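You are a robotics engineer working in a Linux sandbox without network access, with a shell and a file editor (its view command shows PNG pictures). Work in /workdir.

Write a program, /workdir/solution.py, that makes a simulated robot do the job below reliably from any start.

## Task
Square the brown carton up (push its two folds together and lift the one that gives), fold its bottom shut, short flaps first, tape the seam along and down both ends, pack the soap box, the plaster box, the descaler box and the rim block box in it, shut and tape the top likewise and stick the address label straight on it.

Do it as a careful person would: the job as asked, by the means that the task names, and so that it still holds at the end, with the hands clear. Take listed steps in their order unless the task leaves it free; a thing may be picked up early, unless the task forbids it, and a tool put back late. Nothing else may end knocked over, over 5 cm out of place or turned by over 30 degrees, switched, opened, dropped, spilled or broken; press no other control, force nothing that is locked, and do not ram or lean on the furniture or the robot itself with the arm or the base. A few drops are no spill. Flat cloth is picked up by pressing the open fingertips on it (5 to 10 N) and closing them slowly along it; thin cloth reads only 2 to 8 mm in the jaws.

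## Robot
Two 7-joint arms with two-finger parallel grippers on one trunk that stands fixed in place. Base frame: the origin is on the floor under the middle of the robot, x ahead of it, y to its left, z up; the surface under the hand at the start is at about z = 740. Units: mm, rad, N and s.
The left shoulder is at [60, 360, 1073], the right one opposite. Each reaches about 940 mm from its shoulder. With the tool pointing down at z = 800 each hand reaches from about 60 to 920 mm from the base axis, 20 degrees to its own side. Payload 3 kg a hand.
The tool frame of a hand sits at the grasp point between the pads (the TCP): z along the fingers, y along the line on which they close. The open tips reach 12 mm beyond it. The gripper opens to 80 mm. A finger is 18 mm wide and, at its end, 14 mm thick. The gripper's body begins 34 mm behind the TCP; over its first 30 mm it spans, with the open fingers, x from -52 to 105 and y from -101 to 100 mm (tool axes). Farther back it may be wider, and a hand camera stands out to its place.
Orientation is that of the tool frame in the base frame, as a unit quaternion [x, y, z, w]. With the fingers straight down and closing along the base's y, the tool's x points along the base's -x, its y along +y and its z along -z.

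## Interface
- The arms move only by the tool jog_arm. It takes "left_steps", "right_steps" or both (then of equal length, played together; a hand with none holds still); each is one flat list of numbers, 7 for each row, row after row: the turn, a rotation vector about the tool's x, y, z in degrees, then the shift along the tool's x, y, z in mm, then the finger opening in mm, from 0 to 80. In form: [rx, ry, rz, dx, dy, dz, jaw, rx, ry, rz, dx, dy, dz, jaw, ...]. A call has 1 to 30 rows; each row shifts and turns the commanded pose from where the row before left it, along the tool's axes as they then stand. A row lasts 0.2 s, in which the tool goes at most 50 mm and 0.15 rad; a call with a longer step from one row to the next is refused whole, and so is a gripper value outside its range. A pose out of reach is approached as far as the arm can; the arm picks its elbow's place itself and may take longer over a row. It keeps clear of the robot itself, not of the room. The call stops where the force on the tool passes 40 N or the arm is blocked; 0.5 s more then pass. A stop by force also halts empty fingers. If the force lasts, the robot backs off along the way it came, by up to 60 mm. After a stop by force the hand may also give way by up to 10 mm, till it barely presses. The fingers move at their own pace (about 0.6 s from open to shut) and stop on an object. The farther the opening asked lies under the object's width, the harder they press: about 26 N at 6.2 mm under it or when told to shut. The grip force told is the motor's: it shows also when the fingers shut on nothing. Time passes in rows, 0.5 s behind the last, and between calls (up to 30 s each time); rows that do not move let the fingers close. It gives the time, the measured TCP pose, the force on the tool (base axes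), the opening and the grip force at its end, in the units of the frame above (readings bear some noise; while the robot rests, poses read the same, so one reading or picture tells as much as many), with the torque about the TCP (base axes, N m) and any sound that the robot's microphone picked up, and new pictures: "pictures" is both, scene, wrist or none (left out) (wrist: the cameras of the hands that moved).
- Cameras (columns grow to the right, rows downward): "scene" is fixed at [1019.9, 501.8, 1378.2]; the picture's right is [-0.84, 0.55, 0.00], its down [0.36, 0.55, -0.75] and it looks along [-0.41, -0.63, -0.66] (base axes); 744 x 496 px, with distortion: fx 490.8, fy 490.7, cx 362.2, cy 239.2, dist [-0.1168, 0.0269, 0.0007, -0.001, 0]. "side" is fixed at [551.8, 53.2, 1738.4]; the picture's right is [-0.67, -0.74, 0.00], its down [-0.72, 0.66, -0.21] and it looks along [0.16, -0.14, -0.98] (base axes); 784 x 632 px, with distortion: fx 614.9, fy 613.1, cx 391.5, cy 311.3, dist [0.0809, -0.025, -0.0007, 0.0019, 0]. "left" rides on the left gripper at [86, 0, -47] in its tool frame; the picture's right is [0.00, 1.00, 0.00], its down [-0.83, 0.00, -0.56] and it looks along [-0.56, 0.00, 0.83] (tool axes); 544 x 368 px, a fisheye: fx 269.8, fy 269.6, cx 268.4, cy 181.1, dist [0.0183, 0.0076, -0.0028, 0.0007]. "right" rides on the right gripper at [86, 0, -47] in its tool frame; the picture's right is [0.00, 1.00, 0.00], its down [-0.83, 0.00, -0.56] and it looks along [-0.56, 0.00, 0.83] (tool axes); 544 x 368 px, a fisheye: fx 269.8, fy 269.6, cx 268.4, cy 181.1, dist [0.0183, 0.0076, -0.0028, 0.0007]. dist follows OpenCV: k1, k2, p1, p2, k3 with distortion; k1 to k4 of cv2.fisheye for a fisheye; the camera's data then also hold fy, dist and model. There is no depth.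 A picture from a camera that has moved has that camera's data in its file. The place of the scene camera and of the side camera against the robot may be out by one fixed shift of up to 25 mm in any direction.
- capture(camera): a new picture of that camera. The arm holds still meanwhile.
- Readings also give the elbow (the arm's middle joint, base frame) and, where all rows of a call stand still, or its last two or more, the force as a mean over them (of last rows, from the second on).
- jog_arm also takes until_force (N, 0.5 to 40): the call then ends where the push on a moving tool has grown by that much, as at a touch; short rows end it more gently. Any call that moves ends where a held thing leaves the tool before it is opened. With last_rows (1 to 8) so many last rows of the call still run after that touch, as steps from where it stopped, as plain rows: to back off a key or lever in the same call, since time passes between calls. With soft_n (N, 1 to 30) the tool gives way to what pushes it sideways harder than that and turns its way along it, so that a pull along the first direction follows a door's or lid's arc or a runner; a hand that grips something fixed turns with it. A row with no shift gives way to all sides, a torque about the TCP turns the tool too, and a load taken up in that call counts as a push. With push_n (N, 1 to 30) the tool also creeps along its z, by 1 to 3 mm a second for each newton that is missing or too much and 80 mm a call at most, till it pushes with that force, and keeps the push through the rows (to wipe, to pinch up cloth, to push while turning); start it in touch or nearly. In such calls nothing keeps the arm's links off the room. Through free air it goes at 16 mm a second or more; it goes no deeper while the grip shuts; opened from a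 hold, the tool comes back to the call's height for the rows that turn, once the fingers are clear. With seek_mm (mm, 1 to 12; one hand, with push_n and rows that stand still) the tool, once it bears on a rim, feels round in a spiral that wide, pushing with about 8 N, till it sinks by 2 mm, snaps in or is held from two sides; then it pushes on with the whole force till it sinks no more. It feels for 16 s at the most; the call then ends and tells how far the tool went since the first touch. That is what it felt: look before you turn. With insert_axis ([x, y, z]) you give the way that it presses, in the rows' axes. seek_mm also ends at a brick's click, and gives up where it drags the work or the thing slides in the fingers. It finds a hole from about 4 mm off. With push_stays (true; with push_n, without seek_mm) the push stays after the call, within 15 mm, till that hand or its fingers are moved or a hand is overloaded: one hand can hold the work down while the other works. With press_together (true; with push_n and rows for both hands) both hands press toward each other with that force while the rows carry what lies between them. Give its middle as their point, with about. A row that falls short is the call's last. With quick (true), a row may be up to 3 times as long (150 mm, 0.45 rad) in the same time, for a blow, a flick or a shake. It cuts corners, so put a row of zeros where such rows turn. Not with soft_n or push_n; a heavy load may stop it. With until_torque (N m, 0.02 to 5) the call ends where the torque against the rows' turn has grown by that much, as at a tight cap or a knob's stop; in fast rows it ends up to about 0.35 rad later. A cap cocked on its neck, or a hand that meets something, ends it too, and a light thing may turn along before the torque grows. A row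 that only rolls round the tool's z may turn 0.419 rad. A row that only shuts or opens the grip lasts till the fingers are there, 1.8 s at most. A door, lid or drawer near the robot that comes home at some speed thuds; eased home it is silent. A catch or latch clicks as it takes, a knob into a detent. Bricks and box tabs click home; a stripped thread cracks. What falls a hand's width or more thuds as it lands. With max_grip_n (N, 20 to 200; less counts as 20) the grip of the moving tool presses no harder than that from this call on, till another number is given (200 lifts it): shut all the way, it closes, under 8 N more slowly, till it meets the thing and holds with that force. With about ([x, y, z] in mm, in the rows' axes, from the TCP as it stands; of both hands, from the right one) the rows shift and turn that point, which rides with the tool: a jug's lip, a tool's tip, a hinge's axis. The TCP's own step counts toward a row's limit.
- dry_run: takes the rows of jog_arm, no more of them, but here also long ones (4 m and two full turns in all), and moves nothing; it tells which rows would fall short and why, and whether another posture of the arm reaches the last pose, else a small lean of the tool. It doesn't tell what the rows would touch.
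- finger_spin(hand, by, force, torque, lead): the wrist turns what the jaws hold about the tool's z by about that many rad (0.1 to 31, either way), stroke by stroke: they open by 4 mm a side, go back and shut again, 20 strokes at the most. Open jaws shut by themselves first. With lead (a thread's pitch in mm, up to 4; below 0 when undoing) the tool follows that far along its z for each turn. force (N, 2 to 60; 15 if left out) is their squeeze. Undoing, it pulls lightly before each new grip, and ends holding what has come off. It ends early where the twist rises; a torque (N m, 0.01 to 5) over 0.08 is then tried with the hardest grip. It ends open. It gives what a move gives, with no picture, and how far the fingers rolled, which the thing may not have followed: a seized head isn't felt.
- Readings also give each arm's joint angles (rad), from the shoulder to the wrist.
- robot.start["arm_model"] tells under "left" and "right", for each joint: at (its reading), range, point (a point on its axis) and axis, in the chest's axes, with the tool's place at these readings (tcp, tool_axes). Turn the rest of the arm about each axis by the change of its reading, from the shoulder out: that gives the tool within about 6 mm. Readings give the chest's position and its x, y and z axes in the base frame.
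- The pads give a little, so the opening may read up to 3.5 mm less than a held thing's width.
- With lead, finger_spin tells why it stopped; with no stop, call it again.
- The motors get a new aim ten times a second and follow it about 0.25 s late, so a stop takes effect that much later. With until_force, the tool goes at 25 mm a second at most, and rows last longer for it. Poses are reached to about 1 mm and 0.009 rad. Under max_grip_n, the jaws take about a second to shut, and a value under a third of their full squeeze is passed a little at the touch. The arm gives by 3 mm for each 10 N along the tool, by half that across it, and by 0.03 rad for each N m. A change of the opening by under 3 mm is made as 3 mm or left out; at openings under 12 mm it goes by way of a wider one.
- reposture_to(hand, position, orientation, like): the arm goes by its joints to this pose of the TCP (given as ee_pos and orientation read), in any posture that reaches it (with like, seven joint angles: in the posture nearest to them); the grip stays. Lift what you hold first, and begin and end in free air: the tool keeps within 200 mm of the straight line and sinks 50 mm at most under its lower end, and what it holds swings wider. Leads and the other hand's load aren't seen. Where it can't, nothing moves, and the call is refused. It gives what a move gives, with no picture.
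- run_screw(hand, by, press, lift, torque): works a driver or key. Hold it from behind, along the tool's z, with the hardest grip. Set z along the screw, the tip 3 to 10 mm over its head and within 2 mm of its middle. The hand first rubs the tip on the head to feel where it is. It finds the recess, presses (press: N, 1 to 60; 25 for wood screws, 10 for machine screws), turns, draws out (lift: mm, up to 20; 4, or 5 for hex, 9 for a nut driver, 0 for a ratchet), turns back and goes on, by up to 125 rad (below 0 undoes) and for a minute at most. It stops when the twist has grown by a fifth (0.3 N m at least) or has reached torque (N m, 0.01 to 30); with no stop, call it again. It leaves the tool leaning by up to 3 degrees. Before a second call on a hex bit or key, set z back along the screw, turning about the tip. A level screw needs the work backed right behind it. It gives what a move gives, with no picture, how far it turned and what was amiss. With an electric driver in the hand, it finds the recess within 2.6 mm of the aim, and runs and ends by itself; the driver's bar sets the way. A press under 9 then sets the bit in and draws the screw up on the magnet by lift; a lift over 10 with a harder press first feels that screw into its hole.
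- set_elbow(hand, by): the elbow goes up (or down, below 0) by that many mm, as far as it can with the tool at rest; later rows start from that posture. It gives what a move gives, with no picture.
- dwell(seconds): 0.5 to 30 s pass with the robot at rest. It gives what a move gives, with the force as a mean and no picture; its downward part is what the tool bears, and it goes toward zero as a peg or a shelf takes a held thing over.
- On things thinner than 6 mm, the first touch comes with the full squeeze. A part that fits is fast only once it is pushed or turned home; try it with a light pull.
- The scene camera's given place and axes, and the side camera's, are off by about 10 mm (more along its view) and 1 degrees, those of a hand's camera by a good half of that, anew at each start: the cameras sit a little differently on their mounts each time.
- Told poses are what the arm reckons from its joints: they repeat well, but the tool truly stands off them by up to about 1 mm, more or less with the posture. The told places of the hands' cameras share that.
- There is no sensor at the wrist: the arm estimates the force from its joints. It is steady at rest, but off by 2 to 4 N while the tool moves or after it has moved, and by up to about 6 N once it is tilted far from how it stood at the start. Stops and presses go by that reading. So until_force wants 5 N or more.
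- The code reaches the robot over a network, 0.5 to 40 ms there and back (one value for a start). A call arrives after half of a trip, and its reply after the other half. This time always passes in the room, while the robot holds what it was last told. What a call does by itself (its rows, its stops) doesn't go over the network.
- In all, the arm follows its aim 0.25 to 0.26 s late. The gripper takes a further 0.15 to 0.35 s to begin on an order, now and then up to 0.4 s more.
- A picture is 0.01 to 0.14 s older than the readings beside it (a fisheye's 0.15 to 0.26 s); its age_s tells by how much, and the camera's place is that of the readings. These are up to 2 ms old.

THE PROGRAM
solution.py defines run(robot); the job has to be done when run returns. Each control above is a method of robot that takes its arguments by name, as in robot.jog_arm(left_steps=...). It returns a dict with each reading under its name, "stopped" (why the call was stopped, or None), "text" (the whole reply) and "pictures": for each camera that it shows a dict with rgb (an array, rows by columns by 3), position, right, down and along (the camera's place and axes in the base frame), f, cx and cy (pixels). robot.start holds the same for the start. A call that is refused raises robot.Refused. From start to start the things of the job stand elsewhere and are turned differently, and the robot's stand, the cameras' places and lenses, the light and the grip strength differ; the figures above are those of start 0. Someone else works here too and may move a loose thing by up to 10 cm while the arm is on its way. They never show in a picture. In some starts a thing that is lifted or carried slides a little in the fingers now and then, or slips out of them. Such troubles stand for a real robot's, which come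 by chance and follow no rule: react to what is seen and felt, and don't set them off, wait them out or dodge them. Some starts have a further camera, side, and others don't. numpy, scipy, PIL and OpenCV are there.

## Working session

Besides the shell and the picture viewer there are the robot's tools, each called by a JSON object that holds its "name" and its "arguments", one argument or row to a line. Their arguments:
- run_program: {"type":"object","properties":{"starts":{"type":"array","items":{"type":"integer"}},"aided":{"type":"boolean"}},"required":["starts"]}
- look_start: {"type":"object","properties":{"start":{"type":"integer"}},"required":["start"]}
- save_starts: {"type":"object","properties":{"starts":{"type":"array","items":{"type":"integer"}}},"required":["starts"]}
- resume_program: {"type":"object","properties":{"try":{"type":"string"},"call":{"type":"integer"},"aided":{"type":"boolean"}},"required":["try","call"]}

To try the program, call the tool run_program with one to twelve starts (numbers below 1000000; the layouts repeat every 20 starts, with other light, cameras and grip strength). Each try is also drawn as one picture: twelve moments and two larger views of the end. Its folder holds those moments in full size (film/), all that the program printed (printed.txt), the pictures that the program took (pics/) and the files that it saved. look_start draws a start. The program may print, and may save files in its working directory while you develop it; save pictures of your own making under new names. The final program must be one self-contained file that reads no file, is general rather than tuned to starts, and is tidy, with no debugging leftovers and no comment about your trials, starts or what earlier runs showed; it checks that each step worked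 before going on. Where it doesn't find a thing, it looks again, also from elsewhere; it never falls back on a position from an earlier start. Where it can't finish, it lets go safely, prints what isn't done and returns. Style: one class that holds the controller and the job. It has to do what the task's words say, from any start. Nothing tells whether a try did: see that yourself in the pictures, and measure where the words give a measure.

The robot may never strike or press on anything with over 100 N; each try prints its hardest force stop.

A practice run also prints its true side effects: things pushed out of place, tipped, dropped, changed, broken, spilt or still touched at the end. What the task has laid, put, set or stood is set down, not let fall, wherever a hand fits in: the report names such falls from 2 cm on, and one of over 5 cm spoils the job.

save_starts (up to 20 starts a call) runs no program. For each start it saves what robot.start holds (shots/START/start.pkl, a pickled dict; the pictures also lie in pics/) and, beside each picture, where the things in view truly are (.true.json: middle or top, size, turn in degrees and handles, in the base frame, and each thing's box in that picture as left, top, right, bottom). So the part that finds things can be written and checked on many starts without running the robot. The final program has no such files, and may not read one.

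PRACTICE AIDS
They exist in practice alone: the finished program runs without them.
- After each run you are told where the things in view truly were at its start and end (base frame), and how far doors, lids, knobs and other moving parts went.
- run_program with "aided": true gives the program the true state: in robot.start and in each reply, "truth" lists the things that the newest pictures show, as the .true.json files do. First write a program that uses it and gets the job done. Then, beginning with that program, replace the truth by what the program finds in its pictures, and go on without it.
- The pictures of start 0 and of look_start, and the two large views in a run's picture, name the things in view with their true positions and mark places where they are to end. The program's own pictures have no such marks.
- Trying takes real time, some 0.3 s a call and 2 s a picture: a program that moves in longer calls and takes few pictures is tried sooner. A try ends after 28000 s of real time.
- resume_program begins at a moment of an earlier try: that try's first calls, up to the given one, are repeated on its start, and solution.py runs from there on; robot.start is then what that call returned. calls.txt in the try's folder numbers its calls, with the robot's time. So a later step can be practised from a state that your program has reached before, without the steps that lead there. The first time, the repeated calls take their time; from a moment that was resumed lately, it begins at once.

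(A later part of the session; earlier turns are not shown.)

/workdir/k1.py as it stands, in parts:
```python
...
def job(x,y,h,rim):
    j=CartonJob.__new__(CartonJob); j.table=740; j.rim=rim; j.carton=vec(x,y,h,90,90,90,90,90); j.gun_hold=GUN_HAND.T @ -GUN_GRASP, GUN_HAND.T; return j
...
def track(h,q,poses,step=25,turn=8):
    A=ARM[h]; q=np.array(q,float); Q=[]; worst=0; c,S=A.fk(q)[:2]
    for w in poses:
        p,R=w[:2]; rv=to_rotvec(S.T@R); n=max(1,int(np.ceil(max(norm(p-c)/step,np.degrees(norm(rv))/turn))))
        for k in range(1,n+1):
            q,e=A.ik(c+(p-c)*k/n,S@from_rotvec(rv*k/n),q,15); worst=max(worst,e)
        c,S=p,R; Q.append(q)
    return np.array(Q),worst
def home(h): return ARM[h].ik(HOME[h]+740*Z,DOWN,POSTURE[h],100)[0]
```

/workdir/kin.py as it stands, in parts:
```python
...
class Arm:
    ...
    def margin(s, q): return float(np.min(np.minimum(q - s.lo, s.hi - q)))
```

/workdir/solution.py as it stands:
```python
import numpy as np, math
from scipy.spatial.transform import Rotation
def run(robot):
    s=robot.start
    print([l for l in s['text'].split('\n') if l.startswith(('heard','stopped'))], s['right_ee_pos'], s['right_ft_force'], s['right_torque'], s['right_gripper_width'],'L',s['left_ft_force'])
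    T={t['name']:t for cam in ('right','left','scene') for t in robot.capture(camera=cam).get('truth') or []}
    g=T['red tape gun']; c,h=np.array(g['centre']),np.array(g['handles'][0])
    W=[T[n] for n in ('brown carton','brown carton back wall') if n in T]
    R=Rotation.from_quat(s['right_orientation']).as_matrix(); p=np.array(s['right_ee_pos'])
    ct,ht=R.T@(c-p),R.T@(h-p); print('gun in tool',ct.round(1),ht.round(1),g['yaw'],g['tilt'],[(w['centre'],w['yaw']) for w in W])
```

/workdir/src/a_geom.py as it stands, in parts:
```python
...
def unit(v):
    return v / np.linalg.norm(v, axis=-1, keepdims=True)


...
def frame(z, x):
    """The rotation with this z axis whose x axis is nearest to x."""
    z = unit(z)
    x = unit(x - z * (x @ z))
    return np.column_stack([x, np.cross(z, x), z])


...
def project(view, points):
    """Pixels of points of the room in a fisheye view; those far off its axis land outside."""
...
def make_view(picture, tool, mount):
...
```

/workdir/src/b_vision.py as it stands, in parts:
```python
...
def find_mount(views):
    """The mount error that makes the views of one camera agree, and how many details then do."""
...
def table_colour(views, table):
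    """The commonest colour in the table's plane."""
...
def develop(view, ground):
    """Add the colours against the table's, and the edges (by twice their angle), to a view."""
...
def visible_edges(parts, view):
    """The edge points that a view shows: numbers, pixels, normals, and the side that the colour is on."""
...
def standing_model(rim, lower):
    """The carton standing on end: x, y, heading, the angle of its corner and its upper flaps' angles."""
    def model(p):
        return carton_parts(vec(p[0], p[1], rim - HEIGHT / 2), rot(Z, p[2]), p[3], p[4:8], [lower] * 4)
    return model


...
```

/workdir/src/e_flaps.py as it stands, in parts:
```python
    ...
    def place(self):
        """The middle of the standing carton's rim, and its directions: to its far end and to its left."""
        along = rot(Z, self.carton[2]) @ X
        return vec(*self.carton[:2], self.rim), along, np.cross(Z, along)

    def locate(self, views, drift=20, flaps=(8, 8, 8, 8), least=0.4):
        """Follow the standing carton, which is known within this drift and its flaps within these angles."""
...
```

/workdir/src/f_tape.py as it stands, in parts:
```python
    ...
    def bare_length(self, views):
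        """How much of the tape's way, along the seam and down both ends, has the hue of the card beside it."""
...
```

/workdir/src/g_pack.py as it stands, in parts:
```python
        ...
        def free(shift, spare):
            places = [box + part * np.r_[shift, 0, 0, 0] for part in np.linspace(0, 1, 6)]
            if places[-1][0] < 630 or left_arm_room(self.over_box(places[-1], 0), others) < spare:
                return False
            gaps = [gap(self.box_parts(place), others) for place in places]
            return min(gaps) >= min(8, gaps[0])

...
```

View /workdir/v/a.png

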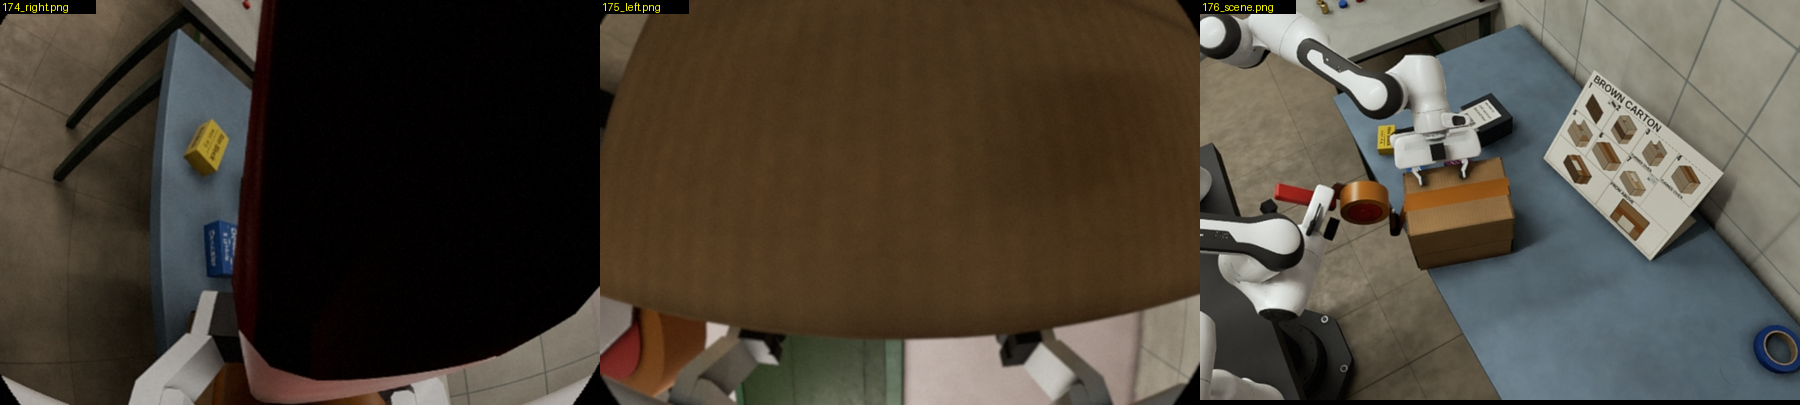

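```bash
cd /workdir; cat > tw.py <<'EOF'
import re,sys,glob
for f in sorted(sum([glob.glob(f'/workdir/runs/{p}*/log.txt') for p in sys.argv[1:]],[])):
    out=[];on=False;step=''
    for l in open(f):
        if l.startswith('== ') and l[3].isdigit(): step=l.split()[1]
        if 'NOTE creep' in l: on=True; out=[f'{f.split("/")[-2][4:]} s{step} creep {l.split()[2]}:']; continue
        if on and ' roll:' in l:
            w=re.search(r'\|r .*? w(\d+)',l); h=re.search(r'heard: ([a-z, ]+)',l)
            out.append(w[1]+(''.join(x[0] for x in h[1].replace(',','').split() if x in('rip','snap')) if h else ''))
        if on and ('return_gun' in l or 'TROUBLE' in l): print(' '.join(out)); on=False
EOF
python3 tw.py 110 096 091; grep -h "finger_force" runs/109_start303/printed.txt | head -1
```

```text
start100 s4 creep 11.1: 22rrr 24rrr 24rr 22 22 25 25 25 25 25 25 24 24s 23 22
start100 s13 creep 8.5: 22rrr 24rrr 24rr 22 22 24 25 25 25 25 25 24 24s 23 22
start101 s4 creep 7.8: 22rrr 23rrr 23rr 22 22 22 22 22 22 22 22 22 22 22 22s
start102 s4 creep 8.5: 22rrr 23rrr 23rr 22 22 24 24 24 24 24 24 24 24s 23 22
start102 s13 creep 6.9: 22rrr 24rrr 24r 22 22 24 24 24 24 24 24 24 23 23 22s
start103 s4 creep 7.3: 22rrr 23rrr 23rr 22 22 22 22 22 22 22 22 22 22 22 22s
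start104 s4 creep 0.8: 22rrr 24rrr 24rr 22 22 25 25 25 25 25 25 25 25 24 22s
start104 s13 creep 3.2: 22rrr 24rrrr 24rr 22 22 25 25 25 25 25 25 25 25 24 22s
start106 s4 creep 6.9: 22rrr 23rrr 23rr 22 22 24 24 23 24 24 24 23 23s 22 22
start106 s13 creep 3.6: 22rrr 23rrrr 23r 22 22 22 22 22 22 22 22 22 22 22 22s
start107 s4 creep 4.4: 22rrr 23rrrr 23rr 22 22 22 22 22 22 22 22 22 22 22 22s
start108 s4 creep 9.0: 22rrr 24rrr 24rr 22 22 25 25 25 25 25 25 25 25 24 22s
start108 s13 creep 6.8: 22rrr 24rrrr 24r 22 22 25 25 25 25 25 25 25 25 24 22s
start200 s4 creep 4.6: 22rrr 23rrr 23rr 22 22 22r 22 22r 22 22 22 22r 22 22 23 23 23s 22 22
start200 s13 creep -1.1: 22rrr 23rrrr 23r 22 22 22r 22 22r 22 22r 22 22rsr 24srsr 24 24s 22 22
start201 s4 creep -0.4: 22rrr 23rrr 23rr 22 22 22r 22 22r 22 22r 22 22 22 22 24 24 24s 22 22
start201 s13 creep 4.9: 22rrr 23rrrr 23rr 22 22 22r 22 22r 22 22r 22 22sr 24srsr 24 24s 22 22
start203 s4 creep 8.8: 22rrr 23rrr 23rr 22 22 22r 22 23r 23 23r 23 24 24 23 25 25 24s 22 22
start203 s13 creep 8.0: 22rrr 24rrrr 24rr 22 22 22r 22 23r 23 23r 23 23sr 24r 25 24rs 22 22
start206 s4 creep 5.9: 22rrr 23rrrr 23rr 22 22 23r 23 23 23 24r 24 24 24 25 25 25 25s 24 22
start206 s13 creep 5.9: 22rrr 23rrrr 23rr 22 22 22r 22 23r 23 23r 23 24sr 25r 25r 25s 24 22
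start209 s4 creep 7.8: 22rrr 23rrr 23rr 22 22 22r 22 23 23 24r 24 24 24 25 25 25 25s 24 22
start209 s13 creep 9.2: 22rrr 24rrr 24rr 22 22 22r 22 22r 22 23r 23 24sr 24r 24 24s 24 22
start300 s4 creep 6.8: 22rrr 22rrr 23rr 22 22 22r 22 23r 23 23r 23 24 24 24 24 25 25s 23 22
start303 s4 creep 0.0: 22rrr 24rrr 24rr 22 22 23 23 24 24 24r 24 25 25 25 26 26 26 26 23 22s
start305 s4 creep 12.9: 22rrr 24rrr 24rr 22 22 23 23 23 23 24r 24 24 24 25 25 25 25s 23 22
```

```bash
cd /workdir; cat > rv.py <<'EOF'
# views from the saved pictures of a run
from k1 import *
import json,glob,os
from PIL import Image
CAM=np.column_stack([(0,1,0),unit(V(-0.83,0,-0.56)),unit(V(-0.56,0,0.83))])
def load(f,jaw=80,mount=np.zeros(6)):
    d=json.load(open(f[:-4]+'.json')); d['rgb']=np.array(Image.open(f).convert('RGB'))
    u,_,vt=np.linalg.svd(np.column_stack([d['right'],d['down'],d['along']])); R=u@vt@CAM.T
    return make_view(d,(vec(*d['position'])-R@V(86,0,-47),R,jaw),mount)
def calib(run):
    p=f'/workdir/runs/{run}/calib.pkl'
    if not os.path.exists(p):
        M,G={},{}
        for h in HANDS:
            fs=[f for f in sorted(glob.glob(f'/workdir/runs/{run}/pics/*_{h}.png')) if not os.path.basename(f).startswith('000')][:6]
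            vs=[load(f) for f in fs]; M[h],n=find_mount(vs); G[h]=table_colour(vs,740)
        pickle.dump((M,G),open(p,'wb'))
    return pickle.load(open(p,'rb'))
def view(run,name,jaw=80):
    M,G=calib(run); h=name.split('_')[1]; v=load(f'/workdir/runs/{run}/pics/{name}.png',jaw,M[h]); develop(v,G[h]); return v
def draw(v,parts,out=None):
    im=v.rgb.copy(); _,px,n,sd=visible_edges(parts,v)
    for a,s in zip(px,sd): im[int(a[1]+.5),int(a[0]+.5)]=(255,0,0) if s else (0,255,255)
    if out: Image.fromarray(im).save(out)
    return im
EOF
cat > t5.py <<'EOF'
from rv import *
j=job(690,-183,-20,926.5); j.lower_flaps=0; j.note=lambda *a:print(a[0],np.round(a[1]))
vs=[view('108_start300',n) for n in ('192_left','195_right')]
j.locate(vs,15,(0,0,0,0)); print(j.carton, j.bare_length(vs))
Image.fromarray(cv2.resize(vs[1].rgb[100:260,130:330],None,fx=4,fy=4,interpolation=cv2.INTER_CUBIC)).save('v/a.png')
EOF
python3 t5.py
```

```text
contrast [27. 25. 25. 27. 28. 30. 29. 29. 27. 28. 27. 27. 26. 25. 24. 24. 23. 19.]
contrast [86. 86. 85. 87. 87. 88. 89. 86. 85. 85. 87. 86. 87. 87. 88. 86. 86. 86.]
contrast [54. 52. 51. 50. 48. 47. 46. 45. 42. 41. 39. 36. 35. 33.]
[ 698.69 -187.58  -13.69   88.69   90.     90.     90.     90.  ] 0
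```

```bash
cd /workdir; cat > t5.py <<'EOF'
from rv import *
vs=[view('108_start300',n) for n in ('192_left','195_right')]
for g in ((683,-183,-21),(680,-178,-23),(686,-186,-19),(676,-180,-20)):
  for drift in (15,25,35):
    j=job(*g,926.5); j.lower_flaps=0; j.note=lambda *a:None
    try: j.locate(vs,drift,(0,0,0,0)); print(g,drift,j.carton[:4], j.bare_length(vs))
    except RuntimeError as e: print(g,drift,e)
for n,jaw in (('141_left',28),):
    j=job(690,-183,-20,926.5); j.lower_flaps=0; j.locate([view('108_start300',n,jaw)],12,(3,0,3,0),0.1); print(n,j.carton)
j=job(690,-183,-17,926.5); j.lower_flaps=0; j.locate([view('108_start300',n) for n in('204_left','204_right')],20,(3,0,3,0),0.1); print(j.carton)
j=job(685,-183,-19,926.5); j.lower_flaps=0; j.locate([view('108_start300',n) for n in('216_left','216_right')],20,(3,0,3,0),0.1); print(j.carton)
c=j.carton.copy()
for w in (28,40,50,80):
  v=view('108_start300','242_left',w); m=standing_model(926.5,0); p,q=fit(m,c,(8,8,2.7,2.7,3,0,3,0),[v],'brown'); print(w,p,q)
Image.fromarray(draw(v,m(p))).save('v/a.png')
EOF
python3 t5.py
```

```text
(683, -183, -21) 15 [ 698.75 -187.6   -13.63   88.65] 0
(683, -183, -21) 25 [ 698.71 -187.62  -13.69   88.66] 0
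(683, -183, -21) 35 [ 698.7  -187.65  -13.71   88.67] 0
(680, -178, -23) 15 [ 698.7  -187.63  -13.65   88.68] 0
(680, -178, -23) 25 [ 698.77 -187.65  -13.64   88.7 ] 0
(680, -178, -23) 35 [ 698.69 -187.63  -13.71   88.68] 0
(686, -186, -19) 15 [ 698.74 -187.59  -13.62   88.67] 0
(686, -186, -19) 25 [ 698.7  -187.64  -13.68   88.7 ] 0
(686, -186, -19) 35 [ 698.83 -187.64  -13.66   88.68] 0
(676, -180, -20) 15 [ 698.77 -187.61  -13.64   88.65] 0
(676, -180, -20) 25 [ 698.78 -187.63  -13.66   88.66] 0
(676, -180, -20) 35 [ 698.69 -187.56  -13.63   88.64] 0
141_left [ 679.77 -184.8   -18.41   87.81   90.16   90.     91.22   90.  ]
[ 699.88 -188.09  -14.61   87.7    88.79   90.     88.1    90.  ]
[ 700.68 -190.63  -18.92   87.8    90.78   90.     87.92   90.  ]
28 [ 703.3  -190.24  -21.54   90.48   90.66   90.     87.84   90.  ] 0.29213483146067415
40 [ 703.36 -190.07  -21.54   90.46   90.42   90.     86.26   90.  ] 0.3023255813953488
50 [ 703.24 -190.38  -21.62   90.51   90.24   90.     87.74   90.  ] 0.29069767441860467
80 [ 703.37 -190.05  -21.41   90.32   90.34   90.     87.9    90.  ] 0.3048780487804878
```

```bash
cd /workdir; cat > t5.py <<'EOF'
from rv import *
vs=[view('108_start300',n) for n in ('192_left','195_right')]
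r=np.random.default_rng(0)
for k in range(10):
  g=V(679.77,-184.8,-18.41,87.81,90.16,90,91.22,90)+r.normal(0,1,8)*V(1.5,1.5,.5,.5,1,0,1,0); out=[]
  for drift in (15,25):
    j=job(0,0,0,926.5); j.carton=g.copy(); j.lower_flaps=0; j.note=lambda *a:None
    try: j.locate(vs,drift,(0,0,0,0)); out+=[j.carton[:4].round(0), j.bare_length(vs)]
    except RuntimeError as e: out+=[str(e)]
  print(*out)
EOF
python3 t5.py
```

```text
[ 699. -188.  -14.   89.] 0 [ 699. -188.  -14.   89.] 0
[ 698. -187.  -14.   88.] 0 [ 698. -187.  -14.   88.] 0
[ 699. -188.  -14.   89.] 0 [ 699. -188.  -14.   89.] 0
[ 699. -188.  -14.   89.] 0 [ 699. -188.  -14.   89.] 0
[ 699. -188.  -14.   89.] 0 [ 699. -188.  -14.   89.] 0
[ 699. -188.  -14.   89.] 0 [ 699. -188.  -14.   89.] 0
[ 699. -188.  -14.   89.] 0 [ 699. -188.  -14.   89.] 0
[ 699. -188.  -14.   89.] 0 [ 699. -188.  -14.   89.] 0
[ 699. -188.  -14.   89.] 0 [ 699. -188.  -14.   89.] 0
[ 699. -188.  -14.   89.] 0 [ 699. -188.  -14.   89.] 0
```

```bash
cd /workdir; cat > t5.py <<'EOF'
from rv import *
vs=[view('108_start300',n) for n in ('192_left','195_right')]
j=job(698.7,-187.6,-13.7,926.5); centre,along,left=j.place()
ways = [(end * along, centre + end * (LENGTH / 2 + BOARD) * along - np.outer(range(12, 48, 2), Z)) for end in (1, -1)] + [(Z, centre + BOARD * Z + np.outer(range(-108, 109, 2), along))]
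across = np.outer((-14, -10, -6, 6, 10, 14, -52, -46, -40, 40, 46, 52), left)
ims=[]
for v in vs:
    im=(v.rgb*(0.5+0.5*v.free[...,None])).astype(np.uint8)
    for nrm,pts in ways:
        print(np.round(((v.origin-pts)@nrm)[[0,-1]]))
        for p in project(v,pts[:,None]+across).reshape(-1,2):
            if 0<=p[0]<544 and 0<=p[1]<368: im[int(p[1]),int(p[0])]=(0,255,0)
    ims.append(im)
Image.fromarray(np.hstack(ims)).resize((1632,552)).save('v/a.png')
EOF
python3 t5.py
```

```text
[-387. -387.]
[140. 140.]
[129. 129.]
[35. 35.]
[-282. -282.]
[142. 142.]
```

View /workdir/v/a.png

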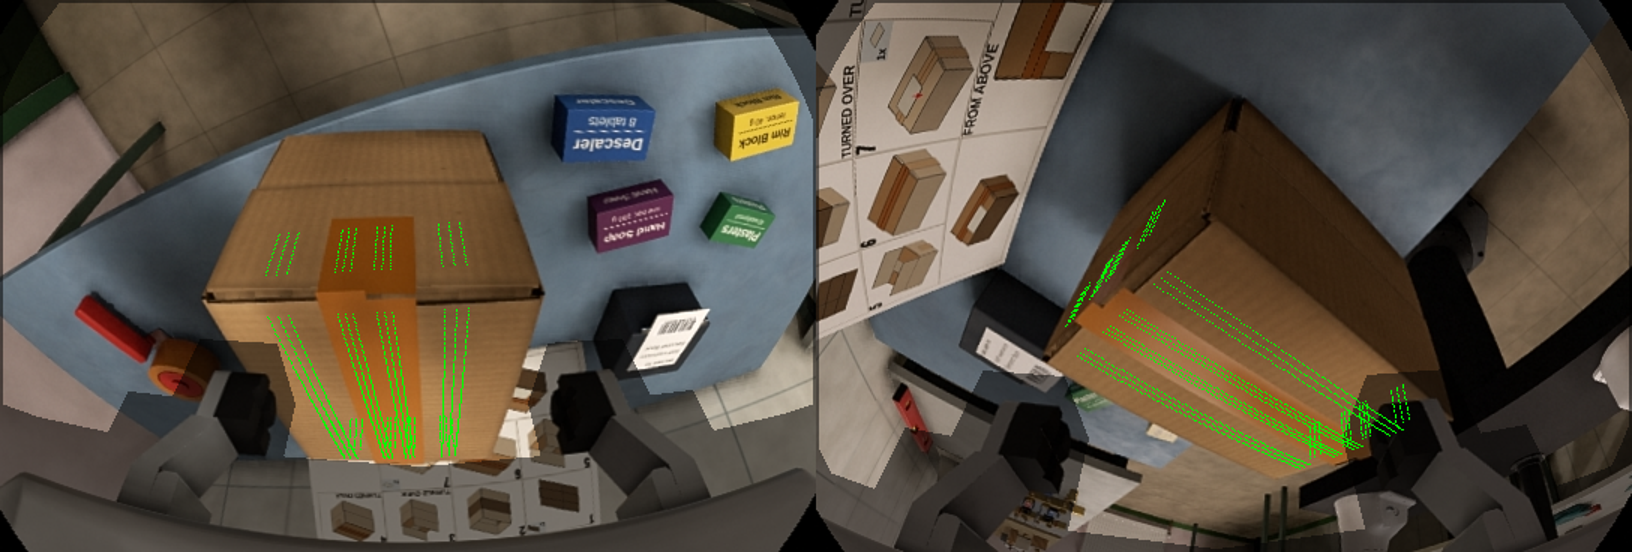

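```bash
cd /workdir; cat > t5.py <<'EOF'
from k2 import *
R_=ARM['right']; L=ARM['left']
for c,rim in (((700,-187,-14),926.5),((705,-185,-20),926.5),((690,-183,-20),842)):
    j=job(*c,rim); centre,along,left=j.place()
    for a,l,z,mix,lean in ((130,-90,110,1,10),(140,-90,70,.5,10),(150,-90,60,.6,10),(160,-80,50,.6,10),(150,-80,60,.6,0)):
        P=(centre+a*along+l*left+z*Z, rot(along,lean)@frame(-Z,along-mix*left))
        Q,w=track('right',home('right'),[(centre + 60 * along - 200 * left + 150 * Z, frame(-Z, -left)),P])
        cam=P[0]+P[1]@V(86,0,-47)-centre
        print(c,(a,l,z,mix,lean),'err %.0f'%w,Q[-1],'m %.2f'%R_.margin(Q[-1]),'cam',(cam@np.c_[along,left,Z]).round())
EOF
python3 t5.py
```

```text
(700, -187, -14) (130, -90, 110, 1, 10) err 0 [-0.11  0.66  0.21  1.23  0.04  1.21 -2.07] m 1.07 cam [ 191. -158.  146.]
(700, -187, -14) (140, -90, 70, 0.5, 10) err 0 [-0.14  0.73  0.25  1.22 -0.    1.15 -2.39] m 1.00 cam [ 217. -136.  110.]
(700, -187, -14) (150, -90, 60, 0.6, 10) err 0 [-0.13  0.78  0.24  1.16 -0.    1.17 -2.31] m 0.95 cam [ 224. -142.   99.]
(700, -187, -14) (160, -80, 50, 0.6, 10) err 0 [-0.11  0.85  0.24  1.07 -0.02  1.19 -2.3 ] m 0.88 cam [ 234. -132.   89.]
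(700, -187, -14) (150, -80, 60, 0.6, 0) err 0 [-0.04  0.84  0.2   1.03 -0.15  1.28 -2.22] m 0.89 cam [ 224. -124.  107.]
(705, -185, -20) (130, -90, 110, 1, 10) err 0 [-0.11  0.61  0.18  1.31  0.06  1.16 -1.99] m 1.12 cam [ 191. -158.  146.]
(705, -185, -20) (140, -90, 70, 0.5, 10) err 0 [-0.14  0.68  0.23  1.31  0.02  1.1  -2.3 ] m 1.05 cam [ 217. -136.  110.]
(705, -185, -20) (150, -90, 60, 0.6, 10) err 0 [-0.13  0.72  0.22  1.26  0.02  1.11 -2.23] m 1.00 cam [ 224. -142.   99.]
(705, -185, -20) (160, -80, 50, 0.6, 10) err 0 [-0.12  0.79  0.22  1.17  0.01  1.13 -2.22] m 0.94 cam [ 234. -132.   89.]
(705, -185, -20) (150, -80, 60, 0.6, 0) err 0 [-0.05  0.79  0.18  1.11 -0.13  1.25 -2.13] m 0.93 cam [ 224. -124.  107.]
(690, -183, -20) (130, -90, 110, 1, 10) err 0 [-0.14  0.63  0.22  1.5   0.04  0.95 -2.  ] m 1.10 cam [ 191. -158.  146.]
(690, -183, -20) (140, -90, 70, 0.5, 10) err 0 [-0.18  0.72  0.27  1.47 -0.02  0.91 -2.3 ] m 1.01 cam [ 217. -136.  110.]
(690, -183, -20) (150, -90, 60, 0.6, 10) err 0 [-0.17  0.77  0.26  1.42 -0.02  0.91 -2.23] m 0.96 cam [ 224. -142.   99.]
(690, -183, -20) (160, -80, 50, 0.6, 10) err 0 [-0.15  0.83  0.26  1.34 -0.03  0.93 -2.22] m 0.90 cam [ 234. -132.   89.]
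(690, -183, -20) (150, -80, 60, 0.6, 0) err 0 [-0.07  0.81  0.2   1.3  -0.16  1.04 -2.1 ] m 0.91 cam [ 224. -124.  107.]
```

```bash
cd /workdir; ls; wc -l src/*.py; cat build.sh
```

```text
al.py
build.sh
cal.pkl
cam.py
crop.py
dev.py
e1.py
e10.py
e11.py
e12.py
e13.py
e14.py
e15.py
e16.py
e17.py
e18.py
e19.py
e2.py
e20.py
e3.py
e4.py
e5.py
e6.py
e7.py
e8.py
e9.py
ed.py
f2.py
final_095.py
final_108.py
fl.py
gunlib.py
k1.py
k2.py
kin.py
l2.sh
l3.sh
last.sh
lg.sh
lib.py
mk.sh
mont.py
off.py
offv.py
p1.py
p2.py
p3.py
p4.py
peek.py
peek2.py
pics
pk.py
plan.py
runs
rv.py
seq.py
seqp.py
shots
sm.sh
solution.py
sq.py
src
src.bak
st.sh
start0
t.py
t1.py
t2.py
t3.py
t4.py
t5.py
tl.sh
tp.py
tp.sh
tq.sh
tw.py
v
x1.py
x2.py
x3.py
x4.py
x5.py
  133 src/a_geom.py
  338 src/b_vision.py
  212 src/c_motion.py
  152 src/d_square.py
  147 src/e_flaps.py
  285 src/f_tape.py
  202 src/g_pack.py
   57 src/h_label.py
   66 src/z_run.py
 1592 total
#!/bin/bash
# build.sh final | build.sh [end=N] [from=TRY_startS:STEP] [side=1] [extra=file]
cd /workdir; cat src/*.py > solution.py
[ "$1" = final ] && sed -i -E "/self\.note\(|gun_truth\(/d" solution.py
[ "$1" = final ] || python3 - "$@" <<'EOP'
import sys,pickle
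D=dict(a.split('=') for a in sys.argv[1:]); out={k:int(v) for k,v in D.items() if k in('end','side','tries')}
if 'from' in D:
    t,s=D['from'].split(':'); st=pickle.load(open(f'runs/{t}/states.pkl','rb'))[int(s)]; out['state']=pickle.dumps(st); print('resume',t,'call',st[1])
open('solution.py','a').write(open('dev.py').read()+f'\nDEV={out!r}\n'+(open(D['extra']).read() if 'extra' in D else ''))
EOP
python3 -c "import ast;ast.parse(open('solution.py').read())"
```

```bash
cd /workdir; cat src/a_geom.py src/c_motion.py
```

```text
"""Erect, tape, pack and label a carton with two arms, seeing through the hand cameras.

Lengths are in mm and angles in degrees.  A pose is (position, rotation matrix, jaw opening).
"""
import math
import re
from contextlib import suppress
from functools import partial
from itertools import combinations, product
from types import SimpleNamespace

import cv2
import numpy as np
from scipy.ndimage import gaussian_filter1d
from scipy.optimize import least_squares
from scipy.spatial.transform import Rotation

X, Y, Z = np.eye(3)
HANDS = ('left', 'right')


def vec(*values):
    return np.array(values, float)


def sin(degrees):
    return math.sin(math.radians(degrees))


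def cos(degrees):
    return math.cos(math.radians(degrees))


def norm(v):
    return float(np.linalg.norm(v))


def unit(v):
    return v / np.linalg.norm(v, axis=-1, keepdims=True)


def wrap(degrees, period=360):
    return (degrees + period / 2) % period - period / 2


def from_rotvec(v):
    return cv2.Rodrigues(np.asarray(v, float))[0]


def to_rotvec(matrix):
    return Rotation.from_matrix(matrix).as_rotvec()


def rot(axis, degrees):
    return from_rotvec(unit(axis) * math.radians(degrees))


def frame(z, x):
    """The rotation with this z axis whose x axis is nearest to x."""
    z = unit(z)
    x = unit(x - z * (x @ z))
    return np.column_stack([x, np.cross(z, x), z])


def moved(pose, shift):
    return (pose[0] + shift, *pose[1:])


DOWN = frame(-Z, -X)


# ---------------------------------------------------------------- hand cameras

def project(view, points):
    """Pixels of points of the room in a fisheye view; those far off its axis land outside."""
    c = (points - view.origin) @ view.axes
    radius = np.hypot(c[..., 0], c[..., 1]) + 1e-9
    t = np.arctan2(radius, c[..., 2])
    t2, k = t * t, view.dist
    bent = np.where(t < 1.4, t * (1 + t2 * (k[0] + t2 * (k[1] + t2 * (k[2] + t2 * k[3])))), 9.0)
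    return c[..., :2] * (bent / radius)[..., None] * view.focal + view.centre


def camera_rays(view, pixels):
    """Unit rays through pixels, in the camera's own axes."""
    xy = (pixels - view.centre) / view.focal
    bent = np.linalg.norm(xy, axis=-1, keepdims=True) + 1e-9
    t, k = bent, view.dist
    for _ in range(6):
        t2 = t * t
        t = bent / (1 + t2 * (k[0] + t2 * (k[1] + t2 * (k[2] + t2 * k[3]))))
    return np.concatenate([xy / bent * np.sin(t), np.cos(t)], axis=-1)


def remount(view, mount):
    """Place a view by its told pose and the error of its camera's mount (turn, then shift)."""
    origin, axes = view.told
    view.origin = origin + axes @ mount[3:]
    view.axes = axes @ from_rotvec(np.radians(mount[:3]))


def make_view(picture, tool, mount):
    u, _, vt = np.linalg.svd(np.column_stack([picture['right'], picture['down'], picture['along']]))
    view = SimpleNamespace(
        told=(vec(*picture['position']), u @ vt), tool=tool, rgb=np.ascontiguousarray(picture['rgb']),
        focal=vec(picture['f'], picture['fy']), centre=vec(picture['cx'], picture['cy']), dist=picture['dist'])
    remount(view, mount)
    view.free = free_pixels(view)
    return view


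def free_pixels(view):
    """Mask of the pixels that show neither the camera's own hand nor the rim of its lens."""
    height, width = view.rgb.shape[:2]
    grid = np.stack(np.meshgrid(np.arange(width), np.arange(height)), axis=-1)
    mask = (np.linalg.norm(grid - view.centre, axis=-1) < 1.08 * view.focal[0]).astype(np.uint8)
    position, axes, jaw = view.tool
    half = jaw / 2
    parts = [((-35, 35), (-105, 105), (-60, -30))]
    for side in (-1, 1):
        parts.append(((-13, 13), (side * (half - 4), side * (half + 19)), (-14, 16)))
        parts.append(((-15, 15), (side * (half + 2), side * (half + 31)), (-40, -6)))
    for part in parts:
        corners = np.array(list(product(part[0], np.linspace(*part[1], 7), part[2])))
        pixels = np.clip(project(view, position + corners @ axes.T), -2000, 2000)
        if part is parts[0]:
            pixels = pixels[corners[:, 2] > -40]
            outline = np.vstack([pixels[7:], [[width * 2, height * 2], [-width, height * 2]]])
            cv2.fillPoly(mask, [outline.astype(np.int32)], 0)
        else:
            cv2.fillConvexPoly(mask, cv2.convexHull(pixels.astype(np.int32)), 0)
    mask[:2] = mask[-2:] = mask[:, :2] = mask[:, -2:] = 0
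    return mask


def touching(point, axes, jaw, corner=0.0):
    """The pose that brings the finger tips, at this offset along the tool's x, to a point."""
    return point - axes @ vec(corner, 0, TIP), axes, jaw


def pressing(point, axes):
    """The pose that brings the lowest edge of the shut fingers to a point."""
    return touching(point - axes @ (vec(9, 14, 0) * np.sign(np.round(-axes[2], 1))), axes, 0)


def looking(x, y, z, yaw=0, pitch=0, roll=0):
    return vec(x, y, z), rot(Z, yaw) @ rot(Y, -pitch) @ rot(X, roll) @ DOWN, 80


def tipping(way, height):
    """How the top of a thing this high moves, near its front edge, while it tips over this way."""
    top = height * Z - 7 * way
    return [rot(np.cross(Z, way), angle) @ top - top for angle in (12, 24, 36, 48)]


def left_arm_room(pose, others):
    """How much the left arm has to spare at a pose, in reach and in room beside these other parts."""
    position, axes, jaw = pose
    places = ((PALM, (0, 0, -69)), (CAMERA, (28, 0, -74)), (WRIST, (0, 0, -170)),
              (FINGER, (0, jaw / 2 + 8, -11)), (FINGER, (0, -jaw / 2 - 8, -11)))
    parts = [(shape, position + axes @ offset, axes) for shape, offset in places]
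    flange = position - 207 * axes[:, 2]
    link = frame(axes[:, 2], flange - SHOULDER['left'])
    joint = flange - 88 * link[:, 0]
    parts.append((FOREARM, joint + 30 * link[:, 1], link @ rot(X, 90)))
    return min(WRIST_REACH - norm(joint - SHOULDER['left']), gap(parts, others))


def riding_flaps(half, rest, last):
    """Shift, height and opening of a hand whose fingers take two opposite flaps down without sliding.

    The flaps' folds are at -half and half, and they stand at the angles rest.
    """
    tracks = []
    for start in rest:
        radius = min(FLAP - 1, (half - 40 + BOARD * cos(start)) / sin(start))
        angles = np.radians(np.linspace(90, min(start, 89), 20))
        sines, cosines = np.sin(angles), np.cos(angles)
        tracks.append((radius * cosines + BOARD * sines, radius * sines - BOARD * cosines))
    top = max(heights[-1] for heights, _ in tracks)
    for height in np.linspace(top + 12, last, int(top / 4) + 5):
        first, second = (np.interp(height + 2, *track) for track in tracks)
        yield (first - second) / 2, height, float(np.clip(2 * half - first - second, 22, 80))


TIP = 12
SHOULDER, WRIST_REACH = {'left': vec(60, 360, 1073), 'right': vec(60, -360, 1073)}, 706
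WORK_PLACE = vec(680, -183, -19)
LEANING = [rot(Z, way) @ rot(Y, -lean) @ rot(Z, spin - way) @ DOWN
           for lean, way, spin in product((15, 25), range(0, -121, -15), range(-150, 31, 15))]
HOME = {'left': vec(600, 90, 320), 'right': vec(600, -420, 320)}
POSTURE = {'left': (0.35, 0.2, 0.15, 1.9, 0, 1, 0.5), 'right': (-0.05, 0.2, -0.05, 1.9, 0, 1, -0.1)}


class CartonJob:
    """The two arms, their cameras and the steps of the job; a step that fails raises RuntimeError."""

    def __init__(self, robot):
        self.robot = robot
        self.reply = robot.start
        self.aim = {hand: self.pose(hand) for hand in HANDS}
        self.mount = {hand: np.zeros(6) for hand in HANDS}
        self.ground = {}
        self.heard = []
        self.table = 740.0
        self.lying = None
        self.carton = None
        self.rim = None
        self.lower_flaps = 0
        self.gun_place = None
        self.gun_hold = None
        self.taped = False
        self.label = None
        self.taken_from = None
        self.carried = None
        self.packed = {}

    # ------------------------------------------------------------ moving

    def pose(self, hand):
        axes = Rotation.from_quat(self.reply[hand + '_orientation']).as_matrix()
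        return vec(*self.reply[hand + '_ee_pos']), axes, float(np.clip(self.reply[hand + '_gripper_width'], 0, 80))

    def force(self, hand):
        return vec(*self.reply[hand + '_ft_force'])

    def move(self, left=None, right=None, step=40, turn=7.5, **options):
        """Take the hands through poses together, by at most step and turn a row.

        What a pose leaves out stays as it is.  Tells whether the end was reached; only a move with
        until_force may stop early.
        """
        routes = {hand: route if isinstance(route, list) else [route]
                  for hand, route in zip(HANDS, (left, right)) if route is not None}
        paths = {hand: [self.aim[hand]] for hand in routes}
        for leg in range(max(map(len, routes.values()))):
            legs = {}
            for hand, route in routes.items():
                start, given = paths[hand][-1], route[min(leg, len(route) - 1)]
                end = [old if new is None else new for old, new in zip(start, (*given, None, None, None))]
                legs[hand] = start, end[0] - start[0], to_rotvec(start[1].T @ end[1]), end[2]
            count = math.ceil(max(max(norm(shift) / step, math.degrees(norm(twist)) / turn, 1)
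                                  for _, shift, twist, _ in legs.values()) - 1e-6)
            for hand, (start, shift, twist, jaw) in legs.items():
                paths[hand] += [(start[0] + part * shift, start[1] @ from_rotvec(part * twist), jaw)
                                for part in np.arange(1, count + 1) / count]
        rows = len(next(iter(paths.values()))) - 1
        return all(self.play({hand: path[first:first + 31] for hand, path in paths.items()}, options)
                   for first in range(0, rows, 30))

    def play(self, paths, options):
        steps = {}
        for hand, path in paths.items():
            rows = [np.r_[np.degrees(to_rotvec(a[1].T @ b[1])), a[1].T @ (b[0] - a[0]), b[2]]
                    for a, b in zip(path, path[1:])]
            steps[hand + '_steps'] = np.concatenate(rows).tolist()
        self.reply = self.robot.jog_arm(**steps, **options)
        text, stopped = self.reply['text'], self.reply['stopped']
        self.heard += [line for line in text.splitlines() if line.startswith('heard')]
        short = re.search(r'out of reach.*?row (\d+).*?short by ([\d.]+) mm and ([\d.]+) rad', text)
        for hand, path in paths.items():
            self.aim[hand] = (*self.pose(hand)[:2], path[-1][2]) if short or stopped else path[-1]
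        if stopped and 'until_force' not in options:
            raise RuntimeError(stopped)
        if short and (float(short[2]) > 10 or float(short[3]) > 0.08):
            raise RuntimeError('a pose was out of reach')
        left_over = {hand: path[int(short[1]) + 1:] for hand, path in paths.items()} if short and not stopped else {}
        return self.move(**left_over, **options) if any(left_over.values()) else not stopped

    def wait(self, hand, rows, jaw=None, **options):
        self.move(**{hand: [(None, None, jaw)] * rows}, **options)

    def shut(self, hand, width, newtons):
        """Shut a hand gently on a thing of this width, and tell whether that is then between the fingers."""
        for jaw in (width + 5, width + 1.5, 0):
            if not self.move(**{hand: [(None, None, jaw)] * 5}, until_force=40, max_grip_n=newtons):
                self.wait(hand, 5, jaw)
        return abs(self.pose(hand)[2] - width + 1) < 5

    def holds(self, hand):
        return self.aim[hand][2] == 0 and self.pose(hand)[2] > 10

    def trim(self, *hands):
        """In free air: let the next move make up for how far these hands stand off their aim."""
        for hand in hands:
            (position, axes, _), (aimed, aimed_axes, jaw) = self.pose(hand), self.aim[hand]
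            twist = from_rotvec(0.7 * to_rotvec(aimed_axes.T @ axes))
            self.aim[hand] = aimed + 0.8 * (position - aimed), aimed_axes @ twist, jaw

    def let_down(self, hand, route):
        """Take a hand slowly into a narrow place."""
        if not self.move(**{hand: route}, step=5, until_force=14):
            raise RuntimeError('the %s hand stopped on its way down' % hand)

    def stroke(self, hand, pose, shifts):
        """Press the shut fingers on a thing whose top is at this pose, and take that through these shifts."""
        self.move(**{hand: [moved(pose, 200 * Z)] * 5}, max_grip_n=200)
        self.let_down(hand, moved(pose, 65 * Z))
        self.trim(hand)
        self.let_down(hand, moved(pose, 10 * Z))
        self.move(**{hand: moved(pose, -8 * Z)}, step=2, until_force=6)
        touch = moved(self.aim[hand], -Z)
        self.move(**{hand: [touch] + [moved(touch, shift) for shift in shifts]}, step=5)
        self.move(**{hand: [moved(self.aim[hand], height * Z) for height in (20, 220)]})

    def rest(self, *hands):
        """Bring hands, which must have a free way, to their places over the table, with the elbows up."""
        poses = {hand: (HOME[hand] + self.table * Z, DOWN, 80) for hand in hands}
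        self.move(**poses)
        for hand, (position, axes, _) in poses.items():
            if np.abs(vec(*self.reply[hand + '_joint angles']) - POSTURE[hand]).max() > 0.4:
                self.reply = self.robot.reposture_to(hand=hand, position=position.tolist(), like=list(POSTURE[hand]),
                                                     orientation=Rotation.from_matrix(axes).as_quat().tolist())
                self.aim[hand] = (*self.pose(hand)[:2], 80)
        self.trim(*hands)

    # ------------------------------------------------------------ seeing

    def look(self, *hands):
        self.move(**{hand: self.aim[hand] for hand in hands}, pictures='wrist')
        views = [make_view(self.reply['pictures'][hand], self.pose(hand), self.mount[hand]) for hand in hands]
        for hand, view in zip(hands, views):
            if hand in self.ground:
                develop(view, self.ground[hand])
        return views

    def survey(self):
        """Look over the table from all sides, which tells how the cameras sit and how they show colours."""
        self.rest(*HANDS)
        views = {hand: [] for hand in HANDS}
        for left, right in (((560, 120, 1000, 0, 0), (560, -400, 1000, 0, 0)),
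                            ((640, 260, 980, -55, -5), (660, -200, 980, -55, -5)),
                            ((700, 130, 1010, 0, -28), (700, -400, 1010, 0, -28)),
                            ((640, 20, 980, 50, 0), (640, -560, 980, 55, 0)),
                            ((640, 100, 900, 0, 22), (660, -400, 900, 0, 22)),
                            ((600, 100, 960, -20, 0, -25), (620, -420, 960, 20, 0, 25))):
            self.move(looking(*left), looking(*right))
            for hand, view in zip(HANDS, self.look(*HANDS)):
                views[hand].append(view)
        for hand in HANDS:
            self.mount[hand], agreeing = find_mount(views[hand])
            if agreeing < 60:
                raise RuntimeError('the pictures of the %s hand do not agree' % hand)
            self.ground[hand] = table_colour(views[hand], self.table)
        self.rest(*HANDS)
```

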